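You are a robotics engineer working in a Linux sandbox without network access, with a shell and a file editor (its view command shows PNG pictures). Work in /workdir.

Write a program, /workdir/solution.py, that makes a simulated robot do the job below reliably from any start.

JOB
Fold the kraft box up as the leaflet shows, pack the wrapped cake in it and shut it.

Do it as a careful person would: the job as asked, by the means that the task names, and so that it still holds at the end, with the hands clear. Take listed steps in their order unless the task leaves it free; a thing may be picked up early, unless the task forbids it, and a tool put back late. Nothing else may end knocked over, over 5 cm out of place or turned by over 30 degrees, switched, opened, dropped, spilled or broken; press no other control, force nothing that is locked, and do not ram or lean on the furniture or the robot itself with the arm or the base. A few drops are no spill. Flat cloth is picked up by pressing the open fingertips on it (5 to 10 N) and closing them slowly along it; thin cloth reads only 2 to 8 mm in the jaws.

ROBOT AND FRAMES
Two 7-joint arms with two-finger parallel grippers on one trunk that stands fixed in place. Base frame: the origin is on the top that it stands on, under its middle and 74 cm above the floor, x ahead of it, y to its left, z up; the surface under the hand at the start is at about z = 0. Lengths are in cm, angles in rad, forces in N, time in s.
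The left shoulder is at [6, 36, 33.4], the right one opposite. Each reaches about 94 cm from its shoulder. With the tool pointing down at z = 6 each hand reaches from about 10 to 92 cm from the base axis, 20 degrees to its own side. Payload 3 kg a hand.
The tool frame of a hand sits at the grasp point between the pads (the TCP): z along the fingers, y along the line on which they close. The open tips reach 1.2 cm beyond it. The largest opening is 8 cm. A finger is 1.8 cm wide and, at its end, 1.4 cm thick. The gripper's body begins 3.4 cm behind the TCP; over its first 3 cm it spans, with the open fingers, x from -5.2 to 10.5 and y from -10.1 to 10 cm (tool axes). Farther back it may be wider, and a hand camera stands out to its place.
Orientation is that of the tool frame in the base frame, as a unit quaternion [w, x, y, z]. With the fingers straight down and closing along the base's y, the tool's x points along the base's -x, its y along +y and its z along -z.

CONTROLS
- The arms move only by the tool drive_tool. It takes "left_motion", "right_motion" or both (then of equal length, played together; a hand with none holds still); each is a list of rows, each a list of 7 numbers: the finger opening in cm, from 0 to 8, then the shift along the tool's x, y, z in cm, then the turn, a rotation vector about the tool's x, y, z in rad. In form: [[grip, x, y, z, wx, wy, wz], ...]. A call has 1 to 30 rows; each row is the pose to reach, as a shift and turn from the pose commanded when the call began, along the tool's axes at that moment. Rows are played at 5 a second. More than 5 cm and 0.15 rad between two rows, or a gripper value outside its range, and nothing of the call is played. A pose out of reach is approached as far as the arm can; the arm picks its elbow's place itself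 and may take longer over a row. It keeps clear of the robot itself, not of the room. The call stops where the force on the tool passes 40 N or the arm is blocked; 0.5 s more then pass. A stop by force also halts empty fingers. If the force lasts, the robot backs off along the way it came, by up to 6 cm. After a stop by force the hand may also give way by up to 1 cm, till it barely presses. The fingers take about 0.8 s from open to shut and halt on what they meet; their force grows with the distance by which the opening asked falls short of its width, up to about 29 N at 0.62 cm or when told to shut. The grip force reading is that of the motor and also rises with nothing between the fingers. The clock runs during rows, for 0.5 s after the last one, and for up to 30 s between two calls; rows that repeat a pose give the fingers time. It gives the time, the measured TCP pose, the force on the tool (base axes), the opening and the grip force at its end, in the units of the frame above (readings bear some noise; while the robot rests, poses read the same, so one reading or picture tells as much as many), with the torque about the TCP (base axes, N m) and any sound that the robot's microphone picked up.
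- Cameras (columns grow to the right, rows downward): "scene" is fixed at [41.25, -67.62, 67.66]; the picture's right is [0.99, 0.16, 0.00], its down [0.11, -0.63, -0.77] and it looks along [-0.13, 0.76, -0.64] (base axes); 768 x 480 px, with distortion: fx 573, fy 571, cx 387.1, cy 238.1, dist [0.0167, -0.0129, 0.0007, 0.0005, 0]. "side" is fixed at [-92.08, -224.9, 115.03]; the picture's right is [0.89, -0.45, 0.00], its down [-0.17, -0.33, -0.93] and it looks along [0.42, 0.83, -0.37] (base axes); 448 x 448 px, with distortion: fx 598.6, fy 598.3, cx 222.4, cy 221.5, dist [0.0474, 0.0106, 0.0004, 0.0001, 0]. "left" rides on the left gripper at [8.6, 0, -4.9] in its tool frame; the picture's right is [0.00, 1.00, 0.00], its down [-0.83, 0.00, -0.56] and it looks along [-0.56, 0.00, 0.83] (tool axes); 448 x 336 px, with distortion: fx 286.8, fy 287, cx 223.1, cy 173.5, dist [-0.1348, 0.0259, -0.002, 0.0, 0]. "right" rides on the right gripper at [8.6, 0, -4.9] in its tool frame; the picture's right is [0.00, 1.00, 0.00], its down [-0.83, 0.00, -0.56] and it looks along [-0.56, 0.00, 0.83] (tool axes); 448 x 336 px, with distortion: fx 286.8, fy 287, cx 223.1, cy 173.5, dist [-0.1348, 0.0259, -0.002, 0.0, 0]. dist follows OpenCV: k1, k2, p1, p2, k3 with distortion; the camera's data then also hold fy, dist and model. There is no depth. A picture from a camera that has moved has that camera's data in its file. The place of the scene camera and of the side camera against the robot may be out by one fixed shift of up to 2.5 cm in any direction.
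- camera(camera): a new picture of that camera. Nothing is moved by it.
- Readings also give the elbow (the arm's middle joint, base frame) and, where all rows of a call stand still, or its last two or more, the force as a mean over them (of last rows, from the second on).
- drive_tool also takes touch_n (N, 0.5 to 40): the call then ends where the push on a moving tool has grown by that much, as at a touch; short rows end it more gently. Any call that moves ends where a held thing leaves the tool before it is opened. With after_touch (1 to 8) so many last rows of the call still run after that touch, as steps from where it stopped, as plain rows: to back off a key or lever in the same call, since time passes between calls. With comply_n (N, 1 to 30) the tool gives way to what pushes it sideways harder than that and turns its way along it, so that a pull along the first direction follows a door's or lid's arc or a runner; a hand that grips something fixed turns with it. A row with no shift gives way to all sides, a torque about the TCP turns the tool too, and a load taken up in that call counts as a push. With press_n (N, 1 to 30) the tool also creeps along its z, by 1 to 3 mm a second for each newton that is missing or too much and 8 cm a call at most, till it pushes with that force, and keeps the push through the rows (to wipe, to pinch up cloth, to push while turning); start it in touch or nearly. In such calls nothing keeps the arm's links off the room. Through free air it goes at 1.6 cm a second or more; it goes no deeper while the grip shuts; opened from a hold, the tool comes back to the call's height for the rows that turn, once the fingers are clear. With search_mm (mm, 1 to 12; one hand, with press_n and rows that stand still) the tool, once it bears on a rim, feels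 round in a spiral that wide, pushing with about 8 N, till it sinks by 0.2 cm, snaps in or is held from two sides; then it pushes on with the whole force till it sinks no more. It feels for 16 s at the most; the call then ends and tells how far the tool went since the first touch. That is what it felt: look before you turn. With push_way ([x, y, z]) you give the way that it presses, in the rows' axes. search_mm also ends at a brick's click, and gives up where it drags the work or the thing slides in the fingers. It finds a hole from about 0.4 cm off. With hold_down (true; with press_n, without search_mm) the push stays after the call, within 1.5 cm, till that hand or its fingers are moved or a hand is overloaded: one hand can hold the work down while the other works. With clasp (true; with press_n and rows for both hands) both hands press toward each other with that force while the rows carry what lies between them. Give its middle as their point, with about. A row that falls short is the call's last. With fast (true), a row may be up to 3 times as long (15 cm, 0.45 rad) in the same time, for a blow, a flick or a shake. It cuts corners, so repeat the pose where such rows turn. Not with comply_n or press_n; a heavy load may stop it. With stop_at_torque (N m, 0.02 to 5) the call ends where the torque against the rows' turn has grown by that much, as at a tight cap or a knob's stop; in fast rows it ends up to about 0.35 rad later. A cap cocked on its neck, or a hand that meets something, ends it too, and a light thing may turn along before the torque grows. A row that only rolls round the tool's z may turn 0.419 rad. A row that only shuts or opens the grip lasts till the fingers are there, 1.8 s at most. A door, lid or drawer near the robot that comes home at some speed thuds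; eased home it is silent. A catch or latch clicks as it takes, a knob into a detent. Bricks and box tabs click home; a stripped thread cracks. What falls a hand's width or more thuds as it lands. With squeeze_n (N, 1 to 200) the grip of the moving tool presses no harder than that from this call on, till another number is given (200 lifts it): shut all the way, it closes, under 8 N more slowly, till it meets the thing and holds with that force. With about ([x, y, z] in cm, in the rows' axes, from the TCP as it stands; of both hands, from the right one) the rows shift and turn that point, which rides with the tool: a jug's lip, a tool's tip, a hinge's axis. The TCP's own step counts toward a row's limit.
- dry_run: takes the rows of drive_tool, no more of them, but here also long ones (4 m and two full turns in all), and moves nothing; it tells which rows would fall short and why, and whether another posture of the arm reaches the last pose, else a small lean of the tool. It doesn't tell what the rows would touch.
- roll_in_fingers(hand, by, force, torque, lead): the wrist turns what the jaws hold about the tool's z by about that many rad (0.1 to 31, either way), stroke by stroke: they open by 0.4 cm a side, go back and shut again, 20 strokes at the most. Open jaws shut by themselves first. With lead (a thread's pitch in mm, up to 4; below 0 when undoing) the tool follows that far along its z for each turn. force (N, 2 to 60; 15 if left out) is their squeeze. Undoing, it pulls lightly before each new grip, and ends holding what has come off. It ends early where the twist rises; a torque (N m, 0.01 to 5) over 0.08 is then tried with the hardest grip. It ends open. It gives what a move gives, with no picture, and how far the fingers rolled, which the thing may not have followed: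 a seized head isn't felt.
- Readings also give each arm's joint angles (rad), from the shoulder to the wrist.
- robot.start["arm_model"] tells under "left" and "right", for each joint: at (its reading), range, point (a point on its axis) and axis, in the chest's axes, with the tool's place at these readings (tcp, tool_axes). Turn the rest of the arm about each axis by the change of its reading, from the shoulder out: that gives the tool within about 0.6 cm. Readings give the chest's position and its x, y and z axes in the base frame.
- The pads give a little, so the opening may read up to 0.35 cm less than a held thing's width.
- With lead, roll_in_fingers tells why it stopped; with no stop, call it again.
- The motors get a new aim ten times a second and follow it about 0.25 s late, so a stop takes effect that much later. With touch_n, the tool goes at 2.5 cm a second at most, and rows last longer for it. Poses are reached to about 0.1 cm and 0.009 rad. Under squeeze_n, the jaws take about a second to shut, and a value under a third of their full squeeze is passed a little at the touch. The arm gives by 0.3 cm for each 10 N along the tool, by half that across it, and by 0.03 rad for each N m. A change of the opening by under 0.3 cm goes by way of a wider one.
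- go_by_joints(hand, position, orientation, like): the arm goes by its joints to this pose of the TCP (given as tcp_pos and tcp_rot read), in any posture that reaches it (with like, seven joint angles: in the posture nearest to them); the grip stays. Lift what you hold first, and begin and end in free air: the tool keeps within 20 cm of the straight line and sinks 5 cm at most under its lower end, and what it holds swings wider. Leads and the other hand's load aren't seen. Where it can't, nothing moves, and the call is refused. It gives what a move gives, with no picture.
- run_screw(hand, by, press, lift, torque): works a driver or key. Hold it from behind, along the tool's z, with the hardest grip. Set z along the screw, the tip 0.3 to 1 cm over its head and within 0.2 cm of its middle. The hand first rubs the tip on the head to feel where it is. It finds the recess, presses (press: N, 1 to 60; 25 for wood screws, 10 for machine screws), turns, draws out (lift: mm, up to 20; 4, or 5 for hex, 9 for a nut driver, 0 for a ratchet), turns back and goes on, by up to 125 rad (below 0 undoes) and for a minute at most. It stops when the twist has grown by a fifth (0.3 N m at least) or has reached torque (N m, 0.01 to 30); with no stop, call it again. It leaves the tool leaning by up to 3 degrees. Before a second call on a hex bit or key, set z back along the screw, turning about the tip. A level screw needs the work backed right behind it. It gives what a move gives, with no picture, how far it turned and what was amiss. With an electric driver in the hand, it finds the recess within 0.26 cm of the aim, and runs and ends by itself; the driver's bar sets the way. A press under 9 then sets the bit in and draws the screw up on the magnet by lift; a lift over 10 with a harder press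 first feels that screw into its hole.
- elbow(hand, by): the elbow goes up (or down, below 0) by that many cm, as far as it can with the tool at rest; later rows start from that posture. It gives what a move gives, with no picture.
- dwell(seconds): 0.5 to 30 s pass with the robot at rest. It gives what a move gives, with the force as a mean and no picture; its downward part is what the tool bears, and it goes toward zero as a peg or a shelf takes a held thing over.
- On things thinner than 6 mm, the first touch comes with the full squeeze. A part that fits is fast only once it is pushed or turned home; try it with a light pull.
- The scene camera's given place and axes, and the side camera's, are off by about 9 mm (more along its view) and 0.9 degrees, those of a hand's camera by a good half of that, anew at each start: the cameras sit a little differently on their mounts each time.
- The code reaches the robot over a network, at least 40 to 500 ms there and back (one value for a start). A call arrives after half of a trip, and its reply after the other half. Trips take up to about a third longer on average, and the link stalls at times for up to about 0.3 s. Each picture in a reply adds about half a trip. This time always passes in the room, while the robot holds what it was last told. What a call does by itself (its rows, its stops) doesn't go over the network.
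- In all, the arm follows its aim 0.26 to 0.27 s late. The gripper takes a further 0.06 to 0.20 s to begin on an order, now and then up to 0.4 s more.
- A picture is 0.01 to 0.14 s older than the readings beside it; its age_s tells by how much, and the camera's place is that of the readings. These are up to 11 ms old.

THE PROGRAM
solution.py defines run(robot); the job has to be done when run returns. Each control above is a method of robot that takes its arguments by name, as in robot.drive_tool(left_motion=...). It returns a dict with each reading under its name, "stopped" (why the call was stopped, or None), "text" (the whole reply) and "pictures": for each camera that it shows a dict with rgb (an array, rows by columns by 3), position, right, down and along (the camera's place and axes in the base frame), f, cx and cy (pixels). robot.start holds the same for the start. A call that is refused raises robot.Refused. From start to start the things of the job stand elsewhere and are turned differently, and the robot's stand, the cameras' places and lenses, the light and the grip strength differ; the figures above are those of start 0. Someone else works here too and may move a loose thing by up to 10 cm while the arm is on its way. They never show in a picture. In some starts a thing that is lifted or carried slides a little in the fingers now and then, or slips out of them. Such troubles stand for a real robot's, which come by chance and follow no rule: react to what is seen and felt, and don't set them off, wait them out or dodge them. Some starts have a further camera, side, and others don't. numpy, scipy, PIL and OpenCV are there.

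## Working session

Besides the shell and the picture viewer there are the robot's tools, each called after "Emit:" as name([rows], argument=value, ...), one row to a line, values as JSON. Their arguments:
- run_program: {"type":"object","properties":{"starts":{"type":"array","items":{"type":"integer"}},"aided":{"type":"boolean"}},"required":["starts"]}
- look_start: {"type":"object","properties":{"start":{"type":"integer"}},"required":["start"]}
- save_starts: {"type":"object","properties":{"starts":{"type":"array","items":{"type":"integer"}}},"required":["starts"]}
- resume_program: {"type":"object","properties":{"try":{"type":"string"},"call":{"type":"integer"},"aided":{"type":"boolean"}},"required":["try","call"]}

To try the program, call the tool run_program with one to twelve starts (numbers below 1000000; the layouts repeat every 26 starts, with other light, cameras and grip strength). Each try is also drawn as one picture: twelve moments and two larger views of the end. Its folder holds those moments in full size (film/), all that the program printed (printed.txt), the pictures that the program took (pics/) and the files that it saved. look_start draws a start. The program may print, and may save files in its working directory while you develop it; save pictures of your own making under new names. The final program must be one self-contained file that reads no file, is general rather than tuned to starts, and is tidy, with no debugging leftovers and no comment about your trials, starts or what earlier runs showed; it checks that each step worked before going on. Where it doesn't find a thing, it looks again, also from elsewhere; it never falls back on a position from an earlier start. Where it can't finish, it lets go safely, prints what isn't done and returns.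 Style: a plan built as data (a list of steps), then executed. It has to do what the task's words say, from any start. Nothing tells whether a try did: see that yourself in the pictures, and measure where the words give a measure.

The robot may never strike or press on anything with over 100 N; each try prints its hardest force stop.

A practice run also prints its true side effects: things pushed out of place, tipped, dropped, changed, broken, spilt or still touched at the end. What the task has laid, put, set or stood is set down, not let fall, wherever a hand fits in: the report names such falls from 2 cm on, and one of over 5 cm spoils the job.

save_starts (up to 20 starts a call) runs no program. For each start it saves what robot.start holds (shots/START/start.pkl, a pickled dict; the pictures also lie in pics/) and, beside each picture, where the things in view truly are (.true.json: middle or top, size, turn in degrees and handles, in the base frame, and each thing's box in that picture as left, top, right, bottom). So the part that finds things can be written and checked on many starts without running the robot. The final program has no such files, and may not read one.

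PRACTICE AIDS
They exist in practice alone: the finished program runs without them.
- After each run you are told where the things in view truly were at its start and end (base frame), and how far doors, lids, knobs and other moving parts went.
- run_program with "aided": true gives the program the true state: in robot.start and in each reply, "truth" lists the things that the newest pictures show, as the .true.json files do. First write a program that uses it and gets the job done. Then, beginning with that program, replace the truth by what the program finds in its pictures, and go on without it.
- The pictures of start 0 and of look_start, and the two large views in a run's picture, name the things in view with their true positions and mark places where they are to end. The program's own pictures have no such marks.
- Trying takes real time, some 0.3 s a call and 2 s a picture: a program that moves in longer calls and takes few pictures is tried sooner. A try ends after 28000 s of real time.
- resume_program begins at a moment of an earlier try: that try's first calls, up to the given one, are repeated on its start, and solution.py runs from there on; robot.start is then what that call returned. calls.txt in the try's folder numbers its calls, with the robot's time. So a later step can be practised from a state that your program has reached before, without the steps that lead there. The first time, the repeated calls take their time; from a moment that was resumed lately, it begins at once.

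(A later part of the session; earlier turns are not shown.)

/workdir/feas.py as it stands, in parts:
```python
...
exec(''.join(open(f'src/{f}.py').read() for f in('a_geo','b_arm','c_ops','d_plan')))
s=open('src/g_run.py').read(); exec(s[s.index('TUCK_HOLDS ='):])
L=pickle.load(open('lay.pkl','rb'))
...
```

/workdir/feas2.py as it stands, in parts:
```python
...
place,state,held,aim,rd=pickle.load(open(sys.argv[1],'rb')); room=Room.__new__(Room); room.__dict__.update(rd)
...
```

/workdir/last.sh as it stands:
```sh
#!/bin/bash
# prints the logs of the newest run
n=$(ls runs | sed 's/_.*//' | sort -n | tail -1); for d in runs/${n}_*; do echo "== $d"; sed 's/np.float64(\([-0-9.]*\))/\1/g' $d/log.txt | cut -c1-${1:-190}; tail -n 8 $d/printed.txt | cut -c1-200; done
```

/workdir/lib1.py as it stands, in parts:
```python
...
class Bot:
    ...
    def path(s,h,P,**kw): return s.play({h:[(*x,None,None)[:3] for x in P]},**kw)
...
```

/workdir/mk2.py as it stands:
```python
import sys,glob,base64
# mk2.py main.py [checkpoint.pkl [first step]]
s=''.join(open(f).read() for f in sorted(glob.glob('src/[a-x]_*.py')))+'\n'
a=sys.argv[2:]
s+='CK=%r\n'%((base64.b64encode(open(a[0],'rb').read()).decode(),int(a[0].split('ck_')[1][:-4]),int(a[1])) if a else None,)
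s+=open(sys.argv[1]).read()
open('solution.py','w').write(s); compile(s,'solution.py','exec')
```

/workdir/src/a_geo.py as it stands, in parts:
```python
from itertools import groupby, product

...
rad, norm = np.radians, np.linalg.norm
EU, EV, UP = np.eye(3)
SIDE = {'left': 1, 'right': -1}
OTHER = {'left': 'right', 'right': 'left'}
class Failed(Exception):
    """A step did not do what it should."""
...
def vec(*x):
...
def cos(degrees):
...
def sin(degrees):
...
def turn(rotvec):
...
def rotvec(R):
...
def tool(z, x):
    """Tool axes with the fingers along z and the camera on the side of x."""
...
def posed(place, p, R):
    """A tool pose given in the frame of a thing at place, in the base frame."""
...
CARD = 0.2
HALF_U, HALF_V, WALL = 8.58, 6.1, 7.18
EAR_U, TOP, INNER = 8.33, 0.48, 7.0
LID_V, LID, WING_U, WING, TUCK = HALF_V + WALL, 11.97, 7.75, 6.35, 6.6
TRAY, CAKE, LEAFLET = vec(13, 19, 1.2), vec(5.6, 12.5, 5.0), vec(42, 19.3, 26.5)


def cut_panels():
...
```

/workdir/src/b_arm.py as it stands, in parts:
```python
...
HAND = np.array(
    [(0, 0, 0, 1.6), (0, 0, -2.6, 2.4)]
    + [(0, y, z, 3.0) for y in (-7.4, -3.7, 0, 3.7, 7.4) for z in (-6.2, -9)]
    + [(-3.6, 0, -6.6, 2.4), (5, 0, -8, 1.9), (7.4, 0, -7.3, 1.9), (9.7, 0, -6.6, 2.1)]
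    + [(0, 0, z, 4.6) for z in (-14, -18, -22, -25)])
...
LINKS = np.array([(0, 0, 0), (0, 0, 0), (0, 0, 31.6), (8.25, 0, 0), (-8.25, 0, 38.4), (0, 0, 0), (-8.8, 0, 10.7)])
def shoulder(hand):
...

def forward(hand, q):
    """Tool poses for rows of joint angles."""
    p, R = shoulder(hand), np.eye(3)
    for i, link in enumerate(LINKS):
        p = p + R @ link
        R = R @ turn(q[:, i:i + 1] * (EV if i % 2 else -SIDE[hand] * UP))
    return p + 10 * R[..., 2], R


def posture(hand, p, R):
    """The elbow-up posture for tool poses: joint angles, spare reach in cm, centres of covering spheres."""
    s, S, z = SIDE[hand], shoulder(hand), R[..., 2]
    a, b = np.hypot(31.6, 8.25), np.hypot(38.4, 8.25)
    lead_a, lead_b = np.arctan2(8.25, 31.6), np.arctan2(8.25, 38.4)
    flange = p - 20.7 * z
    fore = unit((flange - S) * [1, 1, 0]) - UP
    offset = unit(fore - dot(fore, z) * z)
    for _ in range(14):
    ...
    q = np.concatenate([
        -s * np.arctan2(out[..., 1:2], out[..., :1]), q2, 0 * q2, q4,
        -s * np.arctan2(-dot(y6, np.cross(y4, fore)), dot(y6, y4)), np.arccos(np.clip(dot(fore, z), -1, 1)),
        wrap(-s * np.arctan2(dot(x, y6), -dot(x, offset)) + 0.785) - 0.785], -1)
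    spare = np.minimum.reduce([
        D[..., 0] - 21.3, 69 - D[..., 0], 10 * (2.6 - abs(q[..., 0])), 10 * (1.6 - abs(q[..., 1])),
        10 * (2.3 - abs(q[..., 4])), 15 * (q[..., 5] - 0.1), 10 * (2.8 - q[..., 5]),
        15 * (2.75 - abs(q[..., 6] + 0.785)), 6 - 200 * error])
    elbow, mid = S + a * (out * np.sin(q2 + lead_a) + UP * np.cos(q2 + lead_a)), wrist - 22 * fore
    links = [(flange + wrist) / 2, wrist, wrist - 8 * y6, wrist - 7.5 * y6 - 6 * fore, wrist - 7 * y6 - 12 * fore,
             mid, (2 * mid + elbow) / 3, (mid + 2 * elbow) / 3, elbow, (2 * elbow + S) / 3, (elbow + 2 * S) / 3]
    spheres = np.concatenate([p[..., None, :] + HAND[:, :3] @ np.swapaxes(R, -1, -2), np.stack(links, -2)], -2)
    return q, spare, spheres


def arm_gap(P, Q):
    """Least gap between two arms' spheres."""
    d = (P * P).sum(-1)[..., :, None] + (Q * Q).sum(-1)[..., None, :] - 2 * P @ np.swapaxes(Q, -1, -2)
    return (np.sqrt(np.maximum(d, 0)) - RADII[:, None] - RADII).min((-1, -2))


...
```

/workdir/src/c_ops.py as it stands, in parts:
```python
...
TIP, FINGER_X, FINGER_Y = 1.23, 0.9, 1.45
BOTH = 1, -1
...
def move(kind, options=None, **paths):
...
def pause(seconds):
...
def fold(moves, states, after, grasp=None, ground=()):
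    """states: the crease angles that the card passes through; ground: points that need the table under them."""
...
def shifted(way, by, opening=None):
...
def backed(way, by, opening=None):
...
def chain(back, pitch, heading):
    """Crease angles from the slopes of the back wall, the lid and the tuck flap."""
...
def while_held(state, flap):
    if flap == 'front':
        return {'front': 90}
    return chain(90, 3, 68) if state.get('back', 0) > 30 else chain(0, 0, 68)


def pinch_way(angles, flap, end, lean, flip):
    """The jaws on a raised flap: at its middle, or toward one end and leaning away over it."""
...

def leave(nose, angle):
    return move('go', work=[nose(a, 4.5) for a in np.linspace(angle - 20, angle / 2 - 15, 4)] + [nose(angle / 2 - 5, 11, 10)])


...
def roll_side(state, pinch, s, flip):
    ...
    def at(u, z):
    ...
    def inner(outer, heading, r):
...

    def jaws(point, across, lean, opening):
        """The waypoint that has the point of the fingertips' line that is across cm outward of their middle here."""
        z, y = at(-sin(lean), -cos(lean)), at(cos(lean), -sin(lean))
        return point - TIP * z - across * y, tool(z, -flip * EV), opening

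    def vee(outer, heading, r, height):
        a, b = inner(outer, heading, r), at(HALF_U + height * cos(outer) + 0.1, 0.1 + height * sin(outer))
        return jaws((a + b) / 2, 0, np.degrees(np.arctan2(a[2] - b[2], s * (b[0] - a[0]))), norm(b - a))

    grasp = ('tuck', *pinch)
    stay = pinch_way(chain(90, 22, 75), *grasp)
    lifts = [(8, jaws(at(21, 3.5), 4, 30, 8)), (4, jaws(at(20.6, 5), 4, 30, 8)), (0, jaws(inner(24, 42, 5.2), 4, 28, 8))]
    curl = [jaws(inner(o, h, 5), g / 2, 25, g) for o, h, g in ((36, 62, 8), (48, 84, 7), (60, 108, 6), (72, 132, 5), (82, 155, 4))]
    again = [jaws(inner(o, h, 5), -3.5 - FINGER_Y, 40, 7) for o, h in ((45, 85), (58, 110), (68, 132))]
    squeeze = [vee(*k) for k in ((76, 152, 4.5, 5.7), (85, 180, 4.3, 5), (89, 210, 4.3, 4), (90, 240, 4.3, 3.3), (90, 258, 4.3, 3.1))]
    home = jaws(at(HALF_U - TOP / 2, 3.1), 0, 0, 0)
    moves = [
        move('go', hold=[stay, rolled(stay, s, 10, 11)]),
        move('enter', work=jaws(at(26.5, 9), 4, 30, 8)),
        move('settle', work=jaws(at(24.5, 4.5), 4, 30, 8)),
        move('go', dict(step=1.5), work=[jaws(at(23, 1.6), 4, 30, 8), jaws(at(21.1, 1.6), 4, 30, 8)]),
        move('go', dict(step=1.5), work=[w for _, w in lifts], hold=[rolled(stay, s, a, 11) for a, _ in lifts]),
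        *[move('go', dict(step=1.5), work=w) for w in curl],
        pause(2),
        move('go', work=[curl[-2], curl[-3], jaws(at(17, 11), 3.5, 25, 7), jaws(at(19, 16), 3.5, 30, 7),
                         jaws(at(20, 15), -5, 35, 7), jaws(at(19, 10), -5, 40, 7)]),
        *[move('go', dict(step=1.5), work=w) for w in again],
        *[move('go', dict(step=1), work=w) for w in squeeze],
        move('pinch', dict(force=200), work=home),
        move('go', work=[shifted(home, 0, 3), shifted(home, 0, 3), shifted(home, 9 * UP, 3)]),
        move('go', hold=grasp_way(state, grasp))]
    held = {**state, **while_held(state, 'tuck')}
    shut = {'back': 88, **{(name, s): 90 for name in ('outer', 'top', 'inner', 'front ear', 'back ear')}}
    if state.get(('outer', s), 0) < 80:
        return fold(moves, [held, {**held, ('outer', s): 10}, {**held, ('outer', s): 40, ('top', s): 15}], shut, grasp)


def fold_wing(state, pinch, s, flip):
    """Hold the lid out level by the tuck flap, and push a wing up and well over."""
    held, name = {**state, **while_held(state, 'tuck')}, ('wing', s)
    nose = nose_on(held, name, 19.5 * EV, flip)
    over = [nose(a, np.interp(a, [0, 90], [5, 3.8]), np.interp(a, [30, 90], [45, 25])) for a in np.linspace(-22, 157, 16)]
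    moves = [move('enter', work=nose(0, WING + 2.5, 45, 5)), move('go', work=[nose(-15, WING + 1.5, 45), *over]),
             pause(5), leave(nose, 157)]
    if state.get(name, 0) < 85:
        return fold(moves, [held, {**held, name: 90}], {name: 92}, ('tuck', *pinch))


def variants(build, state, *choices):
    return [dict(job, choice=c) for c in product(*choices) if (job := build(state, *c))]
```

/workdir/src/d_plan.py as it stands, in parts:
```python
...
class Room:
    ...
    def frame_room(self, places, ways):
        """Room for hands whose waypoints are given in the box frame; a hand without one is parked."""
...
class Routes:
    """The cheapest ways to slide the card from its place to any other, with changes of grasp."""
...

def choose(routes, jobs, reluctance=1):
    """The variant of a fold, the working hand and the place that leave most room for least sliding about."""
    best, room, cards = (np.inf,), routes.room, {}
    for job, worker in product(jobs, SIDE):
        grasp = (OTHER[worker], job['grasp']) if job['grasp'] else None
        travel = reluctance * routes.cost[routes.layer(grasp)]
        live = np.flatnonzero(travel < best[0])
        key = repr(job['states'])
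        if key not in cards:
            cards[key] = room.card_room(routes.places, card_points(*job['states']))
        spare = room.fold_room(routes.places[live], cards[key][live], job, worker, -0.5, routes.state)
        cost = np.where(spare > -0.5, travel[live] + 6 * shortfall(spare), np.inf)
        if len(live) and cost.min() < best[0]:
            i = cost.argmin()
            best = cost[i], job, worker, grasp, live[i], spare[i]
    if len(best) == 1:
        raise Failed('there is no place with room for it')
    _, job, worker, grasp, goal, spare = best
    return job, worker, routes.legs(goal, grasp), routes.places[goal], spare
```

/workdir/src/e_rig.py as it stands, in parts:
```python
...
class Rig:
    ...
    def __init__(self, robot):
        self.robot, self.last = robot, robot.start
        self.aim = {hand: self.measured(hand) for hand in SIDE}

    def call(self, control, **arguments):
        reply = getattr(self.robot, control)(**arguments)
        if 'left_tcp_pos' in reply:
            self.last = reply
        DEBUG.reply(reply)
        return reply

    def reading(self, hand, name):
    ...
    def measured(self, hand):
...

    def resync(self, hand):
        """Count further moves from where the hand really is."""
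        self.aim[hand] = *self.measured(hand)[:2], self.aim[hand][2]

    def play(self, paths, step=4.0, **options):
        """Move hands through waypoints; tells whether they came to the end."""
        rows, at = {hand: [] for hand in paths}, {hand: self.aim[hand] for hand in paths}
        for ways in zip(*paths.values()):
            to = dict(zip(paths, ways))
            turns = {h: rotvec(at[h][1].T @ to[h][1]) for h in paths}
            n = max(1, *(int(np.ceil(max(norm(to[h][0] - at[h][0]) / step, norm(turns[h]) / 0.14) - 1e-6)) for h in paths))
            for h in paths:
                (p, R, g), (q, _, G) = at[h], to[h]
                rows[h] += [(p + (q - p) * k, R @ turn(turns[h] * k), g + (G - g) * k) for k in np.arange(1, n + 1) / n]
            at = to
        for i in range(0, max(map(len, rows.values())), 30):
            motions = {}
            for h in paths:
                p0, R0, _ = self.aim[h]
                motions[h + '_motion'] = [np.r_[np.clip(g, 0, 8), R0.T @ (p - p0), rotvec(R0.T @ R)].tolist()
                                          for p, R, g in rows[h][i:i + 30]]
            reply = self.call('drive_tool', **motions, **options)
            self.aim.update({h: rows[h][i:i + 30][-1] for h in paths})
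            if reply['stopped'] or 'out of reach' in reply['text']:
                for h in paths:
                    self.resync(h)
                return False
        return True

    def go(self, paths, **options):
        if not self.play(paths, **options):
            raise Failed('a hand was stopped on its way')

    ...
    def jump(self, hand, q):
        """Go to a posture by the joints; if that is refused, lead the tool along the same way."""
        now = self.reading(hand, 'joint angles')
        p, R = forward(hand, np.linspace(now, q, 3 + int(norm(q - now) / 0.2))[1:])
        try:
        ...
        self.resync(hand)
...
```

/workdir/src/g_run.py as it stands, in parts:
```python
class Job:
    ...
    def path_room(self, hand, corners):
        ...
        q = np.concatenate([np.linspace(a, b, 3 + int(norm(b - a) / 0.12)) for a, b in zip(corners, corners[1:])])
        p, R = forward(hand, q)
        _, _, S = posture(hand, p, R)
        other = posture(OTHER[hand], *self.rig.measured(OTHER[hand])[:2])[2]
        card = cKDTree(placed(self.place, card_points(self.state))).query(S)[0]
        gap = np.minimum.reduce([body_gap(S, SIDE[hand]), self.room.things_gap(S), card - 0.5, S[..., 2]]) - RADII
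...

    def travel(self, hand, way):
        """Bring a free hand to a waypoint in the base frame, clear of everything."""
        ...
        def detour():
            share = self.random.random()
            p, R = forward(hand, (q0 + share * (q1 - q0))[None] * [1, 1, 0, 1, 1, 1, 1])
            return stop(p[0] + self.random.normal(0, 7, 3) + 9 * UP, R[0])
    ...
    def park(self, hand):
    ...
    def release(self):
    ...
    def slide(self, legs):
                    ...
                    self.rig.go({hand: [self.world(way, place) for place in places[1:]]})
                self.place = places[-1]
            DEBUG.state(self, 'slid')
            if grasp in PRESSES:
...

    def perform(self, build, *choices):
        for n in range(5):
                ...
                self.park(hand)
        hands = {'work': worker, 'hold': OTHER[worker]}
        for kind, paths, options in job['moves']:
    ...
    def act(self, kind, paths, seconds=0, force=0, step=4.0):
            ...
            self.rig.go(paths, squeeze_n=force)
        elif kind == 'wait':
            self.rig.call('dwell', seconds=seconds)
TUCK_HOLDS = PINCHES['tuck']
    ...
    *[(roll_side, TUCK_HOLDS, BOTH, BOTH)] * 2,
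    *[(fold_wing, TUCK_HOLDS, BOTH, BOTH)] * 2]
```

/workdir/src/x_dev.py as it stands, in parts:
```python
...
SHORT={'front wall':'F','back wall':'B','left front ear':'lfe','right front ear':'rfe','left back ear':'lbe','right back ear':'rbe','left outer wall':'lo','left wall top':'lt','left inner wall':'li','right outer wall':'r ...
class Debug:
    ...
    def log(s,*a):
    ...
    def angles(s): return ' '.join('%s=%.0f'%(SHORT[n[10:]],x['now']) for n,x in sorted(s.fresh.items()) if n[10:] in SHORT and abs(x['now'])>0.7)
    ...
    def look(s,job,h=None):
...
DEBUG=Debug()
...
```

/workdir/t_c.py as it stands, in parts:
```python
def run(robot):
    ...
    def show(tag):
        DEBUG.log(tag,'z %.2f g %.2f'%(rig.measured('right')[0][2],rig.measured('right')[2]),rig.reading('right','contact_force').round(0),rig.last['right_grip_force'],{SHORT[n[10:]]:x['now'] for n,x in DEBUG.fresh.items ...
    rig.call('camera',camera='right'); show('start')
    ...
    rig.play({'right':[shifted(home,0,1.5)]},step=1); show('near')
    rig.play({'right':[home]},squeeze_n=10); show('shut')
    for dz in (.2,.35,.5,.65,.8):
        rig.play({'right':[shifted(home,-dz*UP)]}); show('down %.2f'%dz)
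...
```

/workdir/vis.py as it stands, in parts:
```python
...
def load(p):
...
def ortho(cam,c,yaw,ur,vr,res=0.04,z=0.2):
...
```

View /workdir/pics/m1.png

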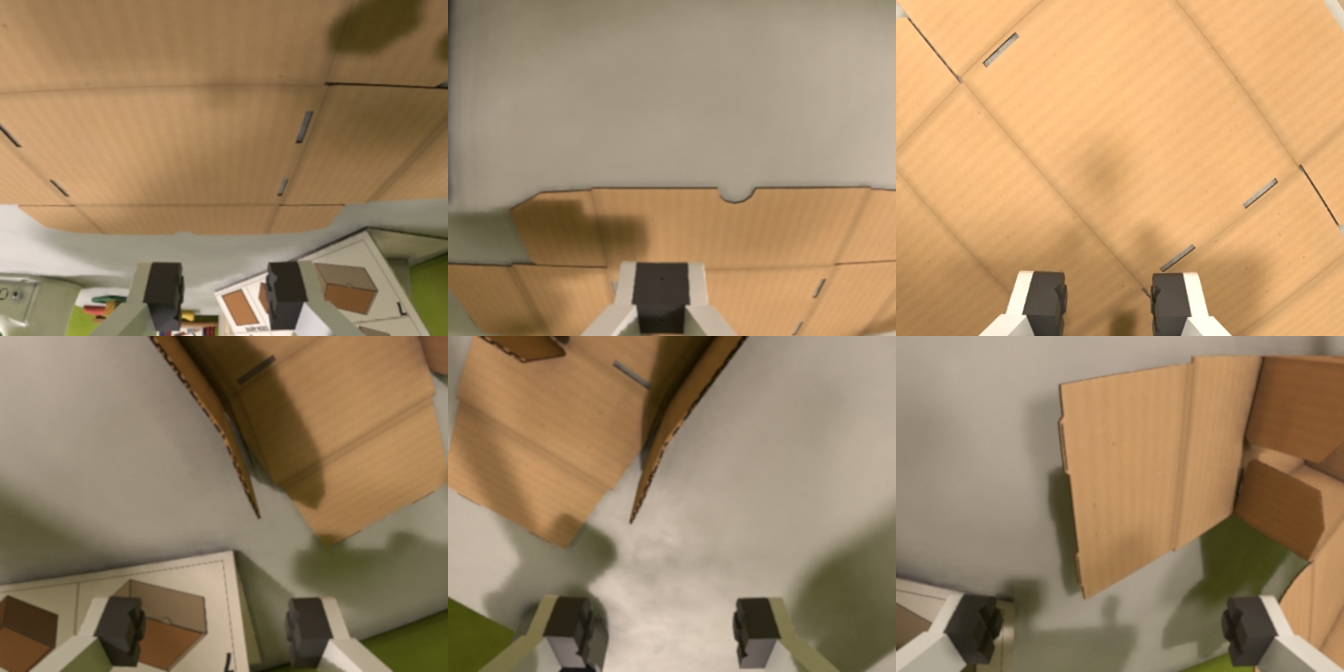

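```bash
cd /workdir; grep -n 'find_box\|enter' runs/041_start8/log.txt | head -5 | cut -c1-200; python3 - <<'E'
from vis import *
import re
cam=load('runs/041_start8/pics/017_left')
l=[x for x in open('runs/041_start8/log.txt') if 'enter' in x][0]
m=re.search(r'box \[([-\d.]+), ([-\d.]+), [\d.]+\] ([-\d.]+)',l); c=[float(m[1]),float(m[2])]; yaw=np.radians(float(m[3]))
a=ortho(cam,c,yaw,(6,11),(-7,7),res=0.02); b=ortho(cam,c,yaw,(-11,-6),(-7,7),res=0.02)
im=np.hstack([b,a]).copy()
for k in range(0,500,50): im[:12,k]=0
Image.fromarray(im).save('pics/m1.png')
for nm,o,u0 in (('R',a,6),('L',b,-11)):
    for v in (3.2,0,-3.2):
        r=int((7-v)/0.02); p=o[r-20:r+20].astype(float).mean(0); s=p[:,0]-p[:,2]; 
        if s.min()<0.5*np.median(s): i=np.flatnonzero(s<0.6*np.median(s)); print(nm,v,'slot',u0+i[0]*.02,u0+i[-1]*.02)
        g=p.sum(1); g=g-cv2.GaussianBlur(g[None],(0,0),25)[0]; print(nm,v,'dark',u0+np.argmin(g)*.02)
E
```

```text
1:   find_box [18.6 23.5 94. ] None
2:   find_box [18.6 23.5 94. ] [18.6 23.5 94. ]
5:   find_box [18.6 23.5 94. ] [18.6 23.5 94. ]
8:   find_box [20.8 15.6 88.7] [20.6 15.5 94. ]
12: 12 enter  l [-3.8  4.9  8.8] F [ 0. -1.  0.] g=3.00 |  box [20.8, 15.6, 0.1] 89.0 t0 t=31 q3 0.07 0.00 gap 28.6
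R 3.2 slot 8.36 8.72
R 3.2 dark 8.68
R 0 slot 9.26 10.98
R 0 dark 9.7
R -3.2 dark 6.8
L 3.2 slot -8.04 -7.74
L 3.2 dark -8.02
L 0 dark -8.34
L -3.2 slot -8.14 -7.82
L -3.2 dark -8.120000000000001
```

View /workdir/pics/m1.png

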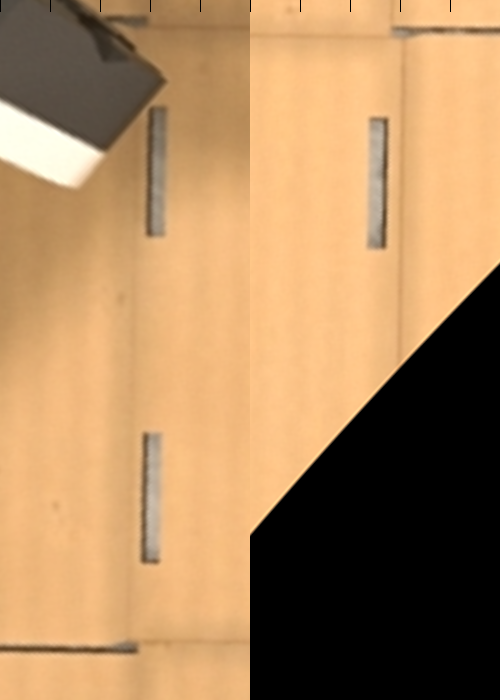

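```bash
cd /workdir; python3 - <<'E'
import json,glob
seen=set()
for f in sorted(glob.glob('shots/*/pics/*.true.json'))[:40]:
    d=json.load(open(f)); d=d['things'] if isinstance(d,dict) else d
    for x in d:
        if x['name'] not in seen and ('kraft' in x['name'] or 'cake' in x['name']) and 'left' not in x['name']:
            seen.add(x['name']); print({k:v for k,v in x.items() if k not in('box',)})
E
```

```text
{'name': 'kraft box', 'centre': [13.4, 13.0, 0.1], 'size': [17.1, 12.2, 0.2], 'yaw': -93.0, 'tilt': 0, 'foot_top_z': [0.0, 0.2]}
{'name': 'wrapped cake', 'centre': [21.4, -25.2, 2.7], 'size': [5.6, 12.5, 4.6], 'yaw': 12.0, 'tilt': 0, 'foot_top_z': [0.4, 5.0]}
{'name': 'kraft box inside', 'top': [13.8, 13.0, 0.2], 'size': [13.2, 9.6], 'yaw': -93.0}
{'name': 'kraft box tuck flap', 'centre': [41.9, 11.6, 0.1], 'handles': [[44.4, 11.5, 0.1]], 'moves': 'turns', 'axis': [-0.05, -1.0, 0.0], 'pivot': [38.6, 11.7, 0.1], 'now': -0.0, 'shut_open': [90.0, 0.0]}
{'name': 'kraft box right lid wing', 'centre': [32.2, 1.5, 0.1], 'handles': [[33.2, -1.4, 0.1]], 'moves': 'turns', 'axis': [-1.0, 0.05, 0.0], 'pivot': [32.2, 4.3, 0.1], 'now': 0.0, 'shut_open': [90.0, 0.0]}
{'name': 'kraft box lid', 'centre': [32.6, 12.0, 0.1], 'moves': 'turns', 'axis': [-0.05, -1.0, 0.0], 'pivot': [26.6, 12.3, 0.1], 'now': -0.0, 'shut_open': [90.0, 0.0]}
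{'name': 'kraft box right back ear', 'centre': [22.3, 1.4, 0.1], 'handles': [[21.8, -0.7, 0.1]], 'moves': 'turns', 'axis': [-1.0, 0.05, 0.0], 'pivot': [22.7, 4.2, 0.1], 'now': 0.0, 'shut_open': [90.0, 0.0]}
{'name': 'cake tray', 'centre': [15.3, -58.3, 0.6], 'size': [13.0, 19.0, 1.2], 'yaw': 89.0, 'tilt': 0, 'foot_top_z': [0.0, 1.2]}
{'name': 'kraft box back wall', 'centre': [27.8, -21.9, 0.1], 'moves': 'turns', 'axis': [-0.16, -0.99, 0.0], 'pivot': [24.3, -21.4, 0.1], 'now': -0.0, 'shut_open': [90.0, 0.0]}
{'name': 'kraft box front wall', 'centre': [19.5, -15.2, 0.1], 'moves': 'turns', 'axis': [-0.05, -1.0, 0.0], 'pivot': [16.0, -15.0, 0.1], 'now': 0.0, 'shut_open': [90.0, 0.0]}
{'name': 'kraft box right inner wall', 'centre': [28.4, -8.1, 0.1], 'handles': [[29.8, -10.5, 0.1]], 'moves': 'turns', 'axis': [-0.85, -0.52, 0.0], 'pivot': [26.5, -5.0, 0.1], 'now': 0.0, 'shut_open': [90.0, 0.0]}
{'name': 'kraft box right wall top', 'centre': [26.4, -4.9, 0.1], 'moves': 'turns', 'axis': [-0.85, -0.52, 0.0], 'pivot': [26.3, -4.6, 0.1], 'now': 0.0, 'shut_open': [90.0, 0.0]}
{'name': 'kraft box right outer wall', 'centre': [24.4, -1.6, 0.1], 'moves': 'turns', 'axis': [-0.85, -0.52, 0.0], 'pivot': [22.5, 1.5, 0.1], 'now': 0.0, 'shut_open': [90.0, 0.0]}
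```

```bash
cd /workdir; python3 - <<'E'
s=open('t_c.py').read()
s=s.replace("rig.play({'right':[home]},squeeze_n=10); show('shut')","home=shifted(home,0,0.55); rig.play({'right':[home]*3},squeeze_n=200); rig.play({'right':[home]*3}); show('shut')")
s=s.replace("(.2,.35,.5,.65,.8)","(.2,.4,.6,.8,1.0,1.2,1.4)").replace(">18",">24")
s=s.replace("{SHORT[n[10:]]:x['now']","{SHORT[n[10:]]:(x['now'],x['centre'][2])")
open('t_c.py','w').write(s)
E
python3 mk2.py t_c.py
```

```text
(no output)
```

Emit:
resume_program(try="046_start13", call=179, aided=true)

```text
start 13: the program ran to its end; ended at 427 s after 15 calls; force stops 0; side effects: kraft flap is still touched; picture: runs/049_start13/film.png
truly, at the start (base frame, cm): kraft box middle [13.1, -14.9, 0.1], turned -96.0 degrees; wrapped cake middle [20.2, -59.1, 2.7], turned -130.0 degrees; kraft box inside top [13.5, -14.9, 0.2], turned -96.0 degrees; box leaflet middle [57.1, -17.8, 13.3], turned -106.0 degrees; kraft box tuck flap middle [41.5, -17.7, 0.1], turned to -0.0 degrees (shut 90.0, open 0.0); kraft box left lid wing middle [33.4, -6.4, 0.1], turned to 0.0 degrees (shut 90.0, open 0.0); kraft box lid middle [32.3, -16.8, 0.1], turned to -0.0 degrees (shut 90.0, open 0.0); red t-shirt middle [9.0, -89.3, 1.1]; kraft box right lid wing middle [31.3, -27.2, 0.1], turned to 0.0 degrees (shut 90.0, open 0.0); kraft box left back ear middle [23.7, -4.8, 0.1], turned to 0.0 degrees (shut 90.0, open 0.0); kraft box back wall middle [22.7, -15.8, 0.1], turned to -0.0 degrees (shut 90.0, open 0.0); cake tray middle [20.2, -59.1, 0.6], turned -130.0 degrees; yellow t-shirt middle [30.0, -89.3, 1.1]; kraft box right back ear middle [21.4, -26.8, 0.1], turned to 0.0 degrees (shut 90.0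, open 0.0)
truly, at the end (base frame, cm): kraft box middle [33.1, 24.1, 0.1], turned -64.0 degrees; wrapped cake middle [20.2, -59.1, 2.7], turned -130.0 degrees; kraft box inside top [33.4, 24.3, 0.2], turned -64.0 degrees; kraft box right wall top middle [36.8, 16.5, 7.3], turned to 88.0 degrees (shut 90.0, open 0.0); kraft box tuck flap middle [49.8, 32.2, 15.2], turned to 51.5 degrees (shut 90.0, open 0.0); kraft box right inner wall middle [36.6, 16.8, 3.8], turned to 91.4 degrees (shut 90.0, open 0.0); kraft box right outer wall middle [36.9, 16.3, 3.7], turned to 89.6 degrees (shut 90.0, open 0.0); kraft box right back ear middle [40.1, 18.2, 3.8], turned to 89.5 degrees (shut 90.0, open 0.0); kraft box right front ear middle [33.4, 14.9, 3.8], turned to 89.5 degrees (shut 90.0, open 0.0); kraft box lid middle [44.1, 29.5, 9.7], turned to -61.1 degrees (shut 90.0, open 0.0); kraft box left lid wing middle [40.0, 39.0, 8.9], turned to -18.5 degrees (shut 90.0, open 0.0); kraft box back wall middle [38.9, 26.9, 3.7], turned to 84.6 degrees (shut 90.0, open 0.0); kraft box front wall middle [27.3, 21.3, 3.6], turned to 84.3 degrees (shut 90.0, open 0.0); kraft box right lid wing middle [49.0, 20.3, 9.0], turned to -16.6 degrees (shut 90.0, open 0.0); kraft box left back ear middle [32.6, 33.6, 3.8], turned to 81.0 degrees (shut 90.0, open 0.0); kraft box left outer wall middle [27.7, 35.0, 0.1], turned to 0.4 degrees (shut 90.0, open 0.0)
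truly, parts that move: kraft box tuck flap turns from 90 (shut) to 0 (open) degrees: -0 at the start, -0 to 52.1 on the way, 51.5 at the end; kraft box left lid wing turns from 90 (shut) to 0 (open) degrees: 0 at the start, -18.5 to 0 on the way, -18.5 at the end; kraft box lid turns from 90 (shut) to 0 (open) degrees: -0 at the start, -62.6 to -0 on the way, -61.1 at the end; kraft box right lid wing turns from 90 (shut) to 0 (open) degrees: 0 at the start, -16.7 to 0 on the way, -16.6 at the end; kraft box left back ear turns from 90 (shut) to 0 (open) degrees: 0 at the start, 0 to 81.1 on the way, 81 at the end; kraft box back wall turns from 90 (shut) to 0 (open) degrees: -0 at the start, -0 to 85.2 on the way, 84.6 at the end; kraft box right back ear turns from 90 (shut) to 0 (open) degrees: 0 at the start, 0 to 89.6 on the way, 89.5 at the end; kraft box right inner wall turns from 90 (shut) to 0 (open) degrees: 79.9 at the start, 79.9 to 106.3 on the way, 91.4 at the end
```

```bash
cd /workdir; ./last.sh 300
```

```text
== runs/049_start13
start z 4.25 g 1.56 [-0. -1.  2.] 1.6 {'ri': (79.9, 3.9), 'ro': (89.5, 3.8), 'rt': (89.1, 7.4)} []
near z 4.37 g 1.55 [0. 0. 0.] 1.0 {'ri': (85.4, 4.1), 'ro': (89.3, 4.0), 'rt': (84.0, 7.6)} []
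shut z 4.40 g 0.63 [ 0. -2. -0.] 5.1 {'ri': (106.3, 4.1), 'ro': (89.8, 3.9), 'rt': (73.9, 7.6)} []
down 0.20 z 4.26 g 0.63 [1. 1. 0.] 5.1 {'ri': (106.0, 3.9), 'ro': (89.9, 3.8), 'rt': (74.2, 7.4)} []
down 0.40 z 4.19 g 0.64 [0. 0. 2.] 5.0 {'ri': (105.8, 3.9), 'ro': (89.8, 3.7), 'rt': (74.5, 7.4)} []
down 0.60 z 4.11 g 0.64 [-1. -1.  5.] 5.6 {'ri': (100.9, 3.8), 'ro': (90.0, 3.7), 'rt': (79.4, 7.3)} []
down 0.80 z 4.01 g 0.64 [0. 1. 7.] 5.5 {'ri': (96.9, 3.8), 'ro': (89.7, 3.7), 'rt': (83.5, 7.3)} []
   !! heard: click, click
down 1.00 z 3.96 g 0.65 [-1. -1. 11.] 5.1 {'ri': (91.6, 3.8), 'ro': (89.7, 3.7), 'rt': (88.8, 7.3)} [('heard', 'click, click')]
down 1.20 z 3.96 g 0.65 [-2. -3. 17.] 5.6 {'ri': (91.5, 3.8), 'ro': (89.7, 3.7), 'rt': (88.8, 7.3)} []
down 1.40 z 3.97 g 0.65 [-4. -6. 23.] 5.0 {'ri': (91.4, 3.8), 'ro': (89.8, 3.7), 'rt': (88.9, 7.3)} []
open z 4.00 g 2.94 [ 0. -1.  1.] 0.0 {'ro': (89.6, 3.7), 'ri': (91.4, 3.8), 'rt': (88.0, 7.3)} []
up z 10.41 g 2.94 [ 0. -1. -1.] 0.0 {'rt': (88.0, 7.3), 'ri': (91.4, 3.8), 'ro': (89.6, 3.7)} []
later z 10.39 g 2.94 [ 0.  0. -0.] 0.2 {'rt': (88.0, 7.3), 'ri': (91.4, 3.8), 'ro': (89.6, 3.7)} []
```

```bash
cd /workdir
python3 - <<'E'
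s=open('src/b_arm.py').read()
old=s[s.index("def forward(hand, q):"):s.index("def posture(hand")]
new='''def cover(hand, p, R, elbow, wrist, fore, y6):
    """Centres of the spheres that cover an arm; fore runs along the forearm and y6 along the wrist's hinge."""
    S, mid = shoulder(hand), wrist - 22 * fore
    links = [(p - 20.7 * R[..., 2] + wrist) / 2, wrist, wrist - 8 * y6, wrist - 7.5 * y6 - 6 * fore, wrist - 7 * y6 - 12 * fore,
             mid, (2 * mid + elbow) / 3, (mid + 2 * elbow) / 3, elbow, (2 * elbow + S) / 3, (elbow + 2 * S) / 3]
    return np.concatenate([p[..., None, :] + HAND[:, :3] @ np.swapaxes(R, -1, -2), np.stack(links, -2)], -2)


def forward(hand, q):
    """Tool poses and covering spheres for rows of joint angles."""
    p, R, joints = shoulder(hand), np.eye(3), []
    for i, link in enumerate(LINKS):
        p = p + R @ link
        R = R @ turn(q[:, i:i + 1] * (EV if i % 2 else -SIDE[hand] * UP))
        joints.append((p, R))
    p = p + 10 * R[..., 2]
    return p, R, cover(hand, p, R, joints[3][0], joints[4][0], joints[4][1][..., 2], joints[4][1][..., 1])


'''
s=s.replace(old,new)
old=s[s.index("    elbow, mid = S + a"):s.index("def arm_gap")]
new='''    elbow = S + a * (out * np.sin(q2 + lead_a) + UP * np.cos(q2 + lead_a))
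    return q, spare, cover(hand, p, R, elbow, wrist, fore, y6)


'''
s=s.replace(old,new)
open('src/b_arm.py','w').write(s)

s=open('src/e_rig.py').read()
s=s.replace("p, R = forward(hand, np.linspace","p, R, _ = forward(hand, np.linspace")
old=s[s.index("        for i in range(0, max(map(len, rows.values())), 30):"):s.index("    def go(self")]
new='''        done = 0
        while done < len(rows[h]):
            motions, part = {}, {hand: rows[hand][done:done + 30] for hand in paths}
            for hand in paths:
                p0, R0, _ = self.aim[hand]
                motions[hand + '_motion'] = [np.r_[np.clip(g, 0, 8), R0.T @ (p - p0), rotvec(R0.T @ R)].tolist()
                                             for p, R, g in part[hand]]
            reply = self.call('drive_tool', **motions, **options)
            self.aim.update({hand: part[hand][-1] for hand in paths})
            if not reply['stopped'] and 'out of reach' not in reply['text']:
                done += 30
                continue
            for hand in paths:
                self.resync(hand)
            slipped = re.search(r'row (\\d+).*left the tool', reply['stopped'] or '')
            if not slipped:
                return False
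            rest = {hand: rows[hand][done + int(slipped[1]) - 1:] for hand in paths}
            return self.play(rest, step, **options)
        return True

'''
s=s.replace(old,new)
s=s.replace("        DEBUG.reply(reply)\n","        self.clicks += str(reply.get('heard', '')).count('click')\n        DEBUG.reply(reply)\n")
s=s.replace("self.robot, self.last = robot, robot.start","self.robot, self.last, self.clicks = robot, robot.start, 0")
s=s.replace("    def resync(self, hand):","""    def spheres(self, hand):
        return forward(hand, self.reading(hand, 'joint angles')[None])[2][0]

    def resync(self, hand):""")
open('src/e_rig.py','w').write(s)
s=open('src/a_geo.py').read()
s=s.replace("from itertools","import re\nfrom itertools",1)
open('src/a_geo.py','w').write(s)

s=open('src/c_ops.py').read()
s=s.replace("""    return chain(90, 3, 68) if state.get('back', 0) > 30 else chain(0, 0, 68)""","""    if state.get('back', 0) < 30:
        return chain(0, 0, 68)
    return chain(85 if any(state.get(('outer', s), 0) > 80 for s in BOTH) else 90, 3, 68)""")
s=s.replace("def leave(nose, angle):","""def jaws_at(way, flip, point, across, lean, opening):
    \"\"\"Jaws that close along way and lean out along it; point lies on the line of their tips, across cm beyond its middle.\"\"\"
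    z, y = -sin(lean) * way - cos(lean) * UP, cos(lean) * way - sin(lean) * UP
    return point - TIP * z - across * y, tool(z, flip * np.cross(way, UP)), opening


def astride(way, flip, near, far):
    \"\"\"Jaws that have one fingertip on each of two points.\"\"\"
    lean = np.degrees(np.arctan2(near[2] - far[2], (far - near) @ way))
    return jaws_at(way, flip, (near + far) / 2, 0, lean, norm(far - near))


def leave(nose, angle):""")
old=s[s.index("    def jaws(point, across, lean, opening):"):s.index("    grasp = ('tuck', *pinch)\n    stay")]
new='''    def vee(outer, heading, r, height):
        return astride(s * EU, flip, inner(outer, heading, r), at(HALF_U + height * cos(outer) + 0.1, 0.1 + height * sin(outer)))

    jaws = partial(jaws_at, s * EU, flip)
'''
s=s.replace(old,new)
s=s.replace("home = jaws(at(HALF_U - TOP / 2, 3.1), 0, 0, 0)","home = jaws(at(HALF_U - TOP / 2, 3.2), 0, 0, 0.5)")
s=s.replace("""        move('pinch', dict(force=200), work=home),
""","""        move('go', work=[home] * 4),
        move('click', work=shifted(home, -1.3 * UP)),
""")
s=s.replace("shut = {'back': 88, **","shut = {'back': 85, 'lid': -85, 'front': 85, **")
s=s.replace("np.linspace(-22, 157, 16)","np.linspace(-22, 162, 16)").replace("pause(5), leave(nose, 157)]","pause(6), leave(nose, 162)]").replace("{name: 92}","{name: 94}")
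s=s.replace("def variants(",'''def lower_cake(state, along, flip):
    """Set the cake down in the middle of the box."""
    grip = vec(flip * along, 0.1, CARD + CAKE_GRIP), tool(-UP, flip * EU), 0
    loose = shifted(grip, 0.1 * UP, 6.4)
    moves = [move('enter', work=shifted(grip, 13 * UP)), move('go', work=shifted(grip, 1.5 * UP)),
             move('touch', dict(force=4), work=shifted(grip, -0.6 * UP)), move('open', work=loose),
             move('go', work=shifted(loose, 11 * UP))]
    return fold(moves, [state], {})


def shut_lid(state, pinch, flip):
    """Raise the lid by the tuck flap; then ride it down between the jaws, which bend the flap in behind the front wall."""
    def out(angle):
        return vec(0, cos(angle), sin(angle))

    def on_lid(pitch, from_end):
        return vec(0, HALF_V, 0.1) + WALL * out(85) + (LID - from_end) * out(pitch) + 0.1 * out(pitch - 90)

    def push(pitch, from_end, lean):
        return jaws_at(EV, flip, on_lid(pitch, from_end), 4, lean, 8)

    def ride(pitch, bend, from_end, down):
        tip = on_lid(pitch, 0) - 0.1 * out(pitch - 90) + down * out(pitch + bend) + 0.1 * out(pitch + bend - 90)
        return astride(EV, flip, tip, on_lid(pitch, from_end))

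    grasp = ('tuck', *pinch)
    raised = [pinch_way(chain(85, pitch, 66 + 0.85 * pitch), *grasp) for pitch in range(10, 71, 10)]
    loose = shifted(raised[-1], 0, 4)
    moves = [
        move('go', hold=raised),
        pause(4),
        move('go', hold=[loose, loose, loose, backed(loose, 5), backed(push(50, 0, 35), 7), backed(push(38, 1.2, 35), 4)]),
        move('go', dict(step=1.5), hold=[push(pitch, 1.2, 35) for pitch in range(38, 111, 9)]),
        move('go', dict(step=1), hold=[ride(*k) for k in ((114, 62, 3.6, 5.2), (118, 80, 4.2, 5.3), (122, 100, 4.6, 5.4), (126, 112, 4.8, 5.4))]),
        pause(2),
        move('go', dict(step=1), hold=[ride(*k) for k in ((133, 112, 4.8, 5.4), (140, 112, 4.8, 5.4), (146, 112, 4.8, 5.3))]),
        move('go', dict(step=1), hold=ride(152, 110, 5.5, 4.1)),
        move('go', dict(step=1), hold=[push(*k) for k in ((158, 6, -6), (165, 5.5, 0), (172, 4, 0))]),
        move('touch', dict(force=8), hold=push(183, 3, 0)),
        pause(5),
        move('go', hold=shifted(push(180, 3, 0), 9 * UP))]
    after = {'lid': 95, 'tuck': 85}
    return fold(moves, [state, {**state, 'lid': -15}, {**state, **after}], after, grasp)


def variants(''')
open('src/c_ops.py','w').write(s)
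s=open('src/a_geo.py').read()
s=s.replace("from itertools","from functools import partial\nfrom itertools",1)
s=s.replace("vec(42, 19.3, 26.5)\n","vec(42, 19.3, 26.5)\nCAKE_GRIP = 4.15\n")
open('src/a_geo.py','w').write(s)

s=open('src/d_plan.py').read()
s=s.replace("def choose(routes, jobs, reluctance=1):","def choose(routes, jobs, reluctance=1, workers=SIDE):").replace("in product(jobs, SIDE):","in product(jobs, workers):")
open('src/d_plan.py','w').write(s)

s=open('src/g_run.py').read()
s=s.replace("""        p, R = forward(hand, q)
        _, _, S = posture(hand, p, R)
        other = posture(OTHER[hand], *self.rig.measured(OTHER[hand])[:2])[2]
""","""        p, R, S = forward(hand, q)
        other = self.rig.spheres(OTHER[hand])
""")
s=s.replace("            p, R = forward(hand, (q0","            p, R, _ = forward(hand, (q0")
s=s.replace("""                self.place = places[-1]
""","""                    if abs(self.rig.reading(hand, 'joint angles')[2]) > 0.15:
                        self.rig.call('elbow', hand=hand, by=12)
                self.place = places[-1]
""")
s=s.replace("""        elif kind == 'wait':""","""        elif kind == 'touch':
            self.rig.play(paths, step=0.25, touch_n=force)
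        elif kind == 'open':
            self.rig.resync(hand)
            self.rig.go({hand: [shifted(self.rig.aim[hand], 0.05 * UP, path[0][2])]}, squeeze_n=200)
        elif kind == 'click':
            before = self.rig.clicks
            self.rig.play(paths, step=0.15, touch_n=16)
            self.rig.resync(hand)
            if self.rig.clicks == before:
                raise Failed('the tabs did not click')
        elif kind == 'wait':""")
old=s[s.index("    def perform(self, build, *choices):"):s.index("        hands = {'work': worker")]
new='''    def arrange(self, build, choices, workers=SIDE):
        """Slide the box to where a fold can be done, and take the hold that it needs."""
        for n in range(5):
            self.find_box()
            jobs = variants(build, self.state, *choices)
            job, worker, legs, _, spare = choose(Routes(self.room, self.place, self.state, self.held), jobs, 1 + 3 * n, workers)
            DEBUG.log('==', build.__name__, worker, job['choice'], 'spare %.1f' % spare,
                      [(g, (p[-1] * [1, 1, 57.3]).round()) for g, p in legs])
            self.slide(legs)
            if not job['grasp']:
                self.release()
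            if not any(len(places) > 1 for _, places in legs):
                break
        if not job['grasp']:
            for hand in SIDE:
                self.park(hand)
        elif not any('work' in paths for _, paths, _ in job['moves']):
            self.park(worker)
        return job, worker

    def pack(self, *_):
        def grip(along, flip):
            return *posed(self.room.cake, vec(0, flip * along, 0.4 + CAKE_GRIP), tool(-UP, flip * EV)), 8

        cake, self.room.cake = self.room.cake, None
        tray, self.room.tray = self.room.tray, vec(999, 0, 0)
        self.room.cake, ways = cake, []
        for hand, along, flip in product(SIDE, (0, 1.5, -1.5), BOTH):
            way = grip(along, flip)
            self.room.cake = None
            room = min(self.room.frame_room(np.zeros((1, 3)), {hand: shifted(way, up * UP)})[0] for up in (0, 10))
            self.room.cake = cake
            ways.append((min(room, 2) - 0.3 * abs(along), hand, along, flip))
        self.room.tray = tray
        score, hand, along, flip = max(ways)
        DEBUG.log('cake', score, hand, along, flip)
        job, _ = self.arrange(lower_cake, ([along], BOTH), [hand])
        way = grip(along, flip)
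        self.travel(hand, shifted(way, 10 * UP))
        DEBUG.look(self, hand)
        self.rig.go({hand: [way]})
        self.rig.go({hand: [shifted(way, 0, 0)]}, squeeze_n=14)
        DEBUG.state(self, 'cake', hand)
        self.rig.go({hand: [shifted(way, 16 * UP, 0)]}, step=2)
        DEBUG.state(self, 'lifted', hand)
        self.room.cake = None
        self.execute(job, hand)

    def perform(self, build, *choices):
        if build is lower_cake:
            return self.pack()
        self.execute(*self.arrange(build, choices))

    def execute(self, job, worker):
'''
s=s.replace(old,new)
s=s.replace("    *[(fold_wing, TUCK_HOLDS, BOTH, BOTH)] * 2]","    *[(fold_wing, TUCK_HOLDS, BOTH, BOTH)] * 2,\n    (lower_cake, (0,), BOTH),\n    (shut_lid, TUCK_HOLDS, BOTH)]")
open('src/g_run.py','w').write(s)
E
cat > t_d.py <<'E'
exec(''.join(open(f'src/{f}.py').read() for f in('a_geo','b_arm')))
p=np.array([[40,10,8.],[35,-5,12]]); R=np.array([tool(vec(.2,.1,-1),EU),tool(vec(-.3,.3,-1),EV)])
for h in SIDE:
    q,_,S=posture(h,p,R); print(abs(forward(h,q)[2]-S).max())
E
python3 t_d.py; python3 feas2.py runs/046_start13/ck_152.pkl 7
```

```text
2.0534422162654664e-08
3.04777660886657e-08
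roll_side  right [ 34.  24. -64.] spare 2.4 ((-1, 25, 1), 1, 1) [('l', (-1, 25, 1), 15)] 7s
roll_side  right [ 38.   2. -24.] spare 1.2 ((-1, 25, 1), -1, -1) [('l', (-1, 25, 1), 18)] 6s
fold_wing  right [ 20.   2. -64.] spare 2.2 ((-1, 25, 1), 1, 1) [('l', (-1, 25, 1), 16)] 8s
fold_wing  left  [  20.    2. -104.] spare 2.7 ((1, 25, 1), -1, 1) [('l', (-1, 25, 1), 3), ('r', (1, 25, 1), 7)] 7s
lower_cake right [  20.    8. -104.] spare 2.4 (0, 1) [('r', (1, 25, 1), 6)] 6s
shut_lid   left  [  20.    8. -104.] spare 3.7 ((0, 0, 1), 1) [('r', (0, 0, 1), 1)] 6s
```

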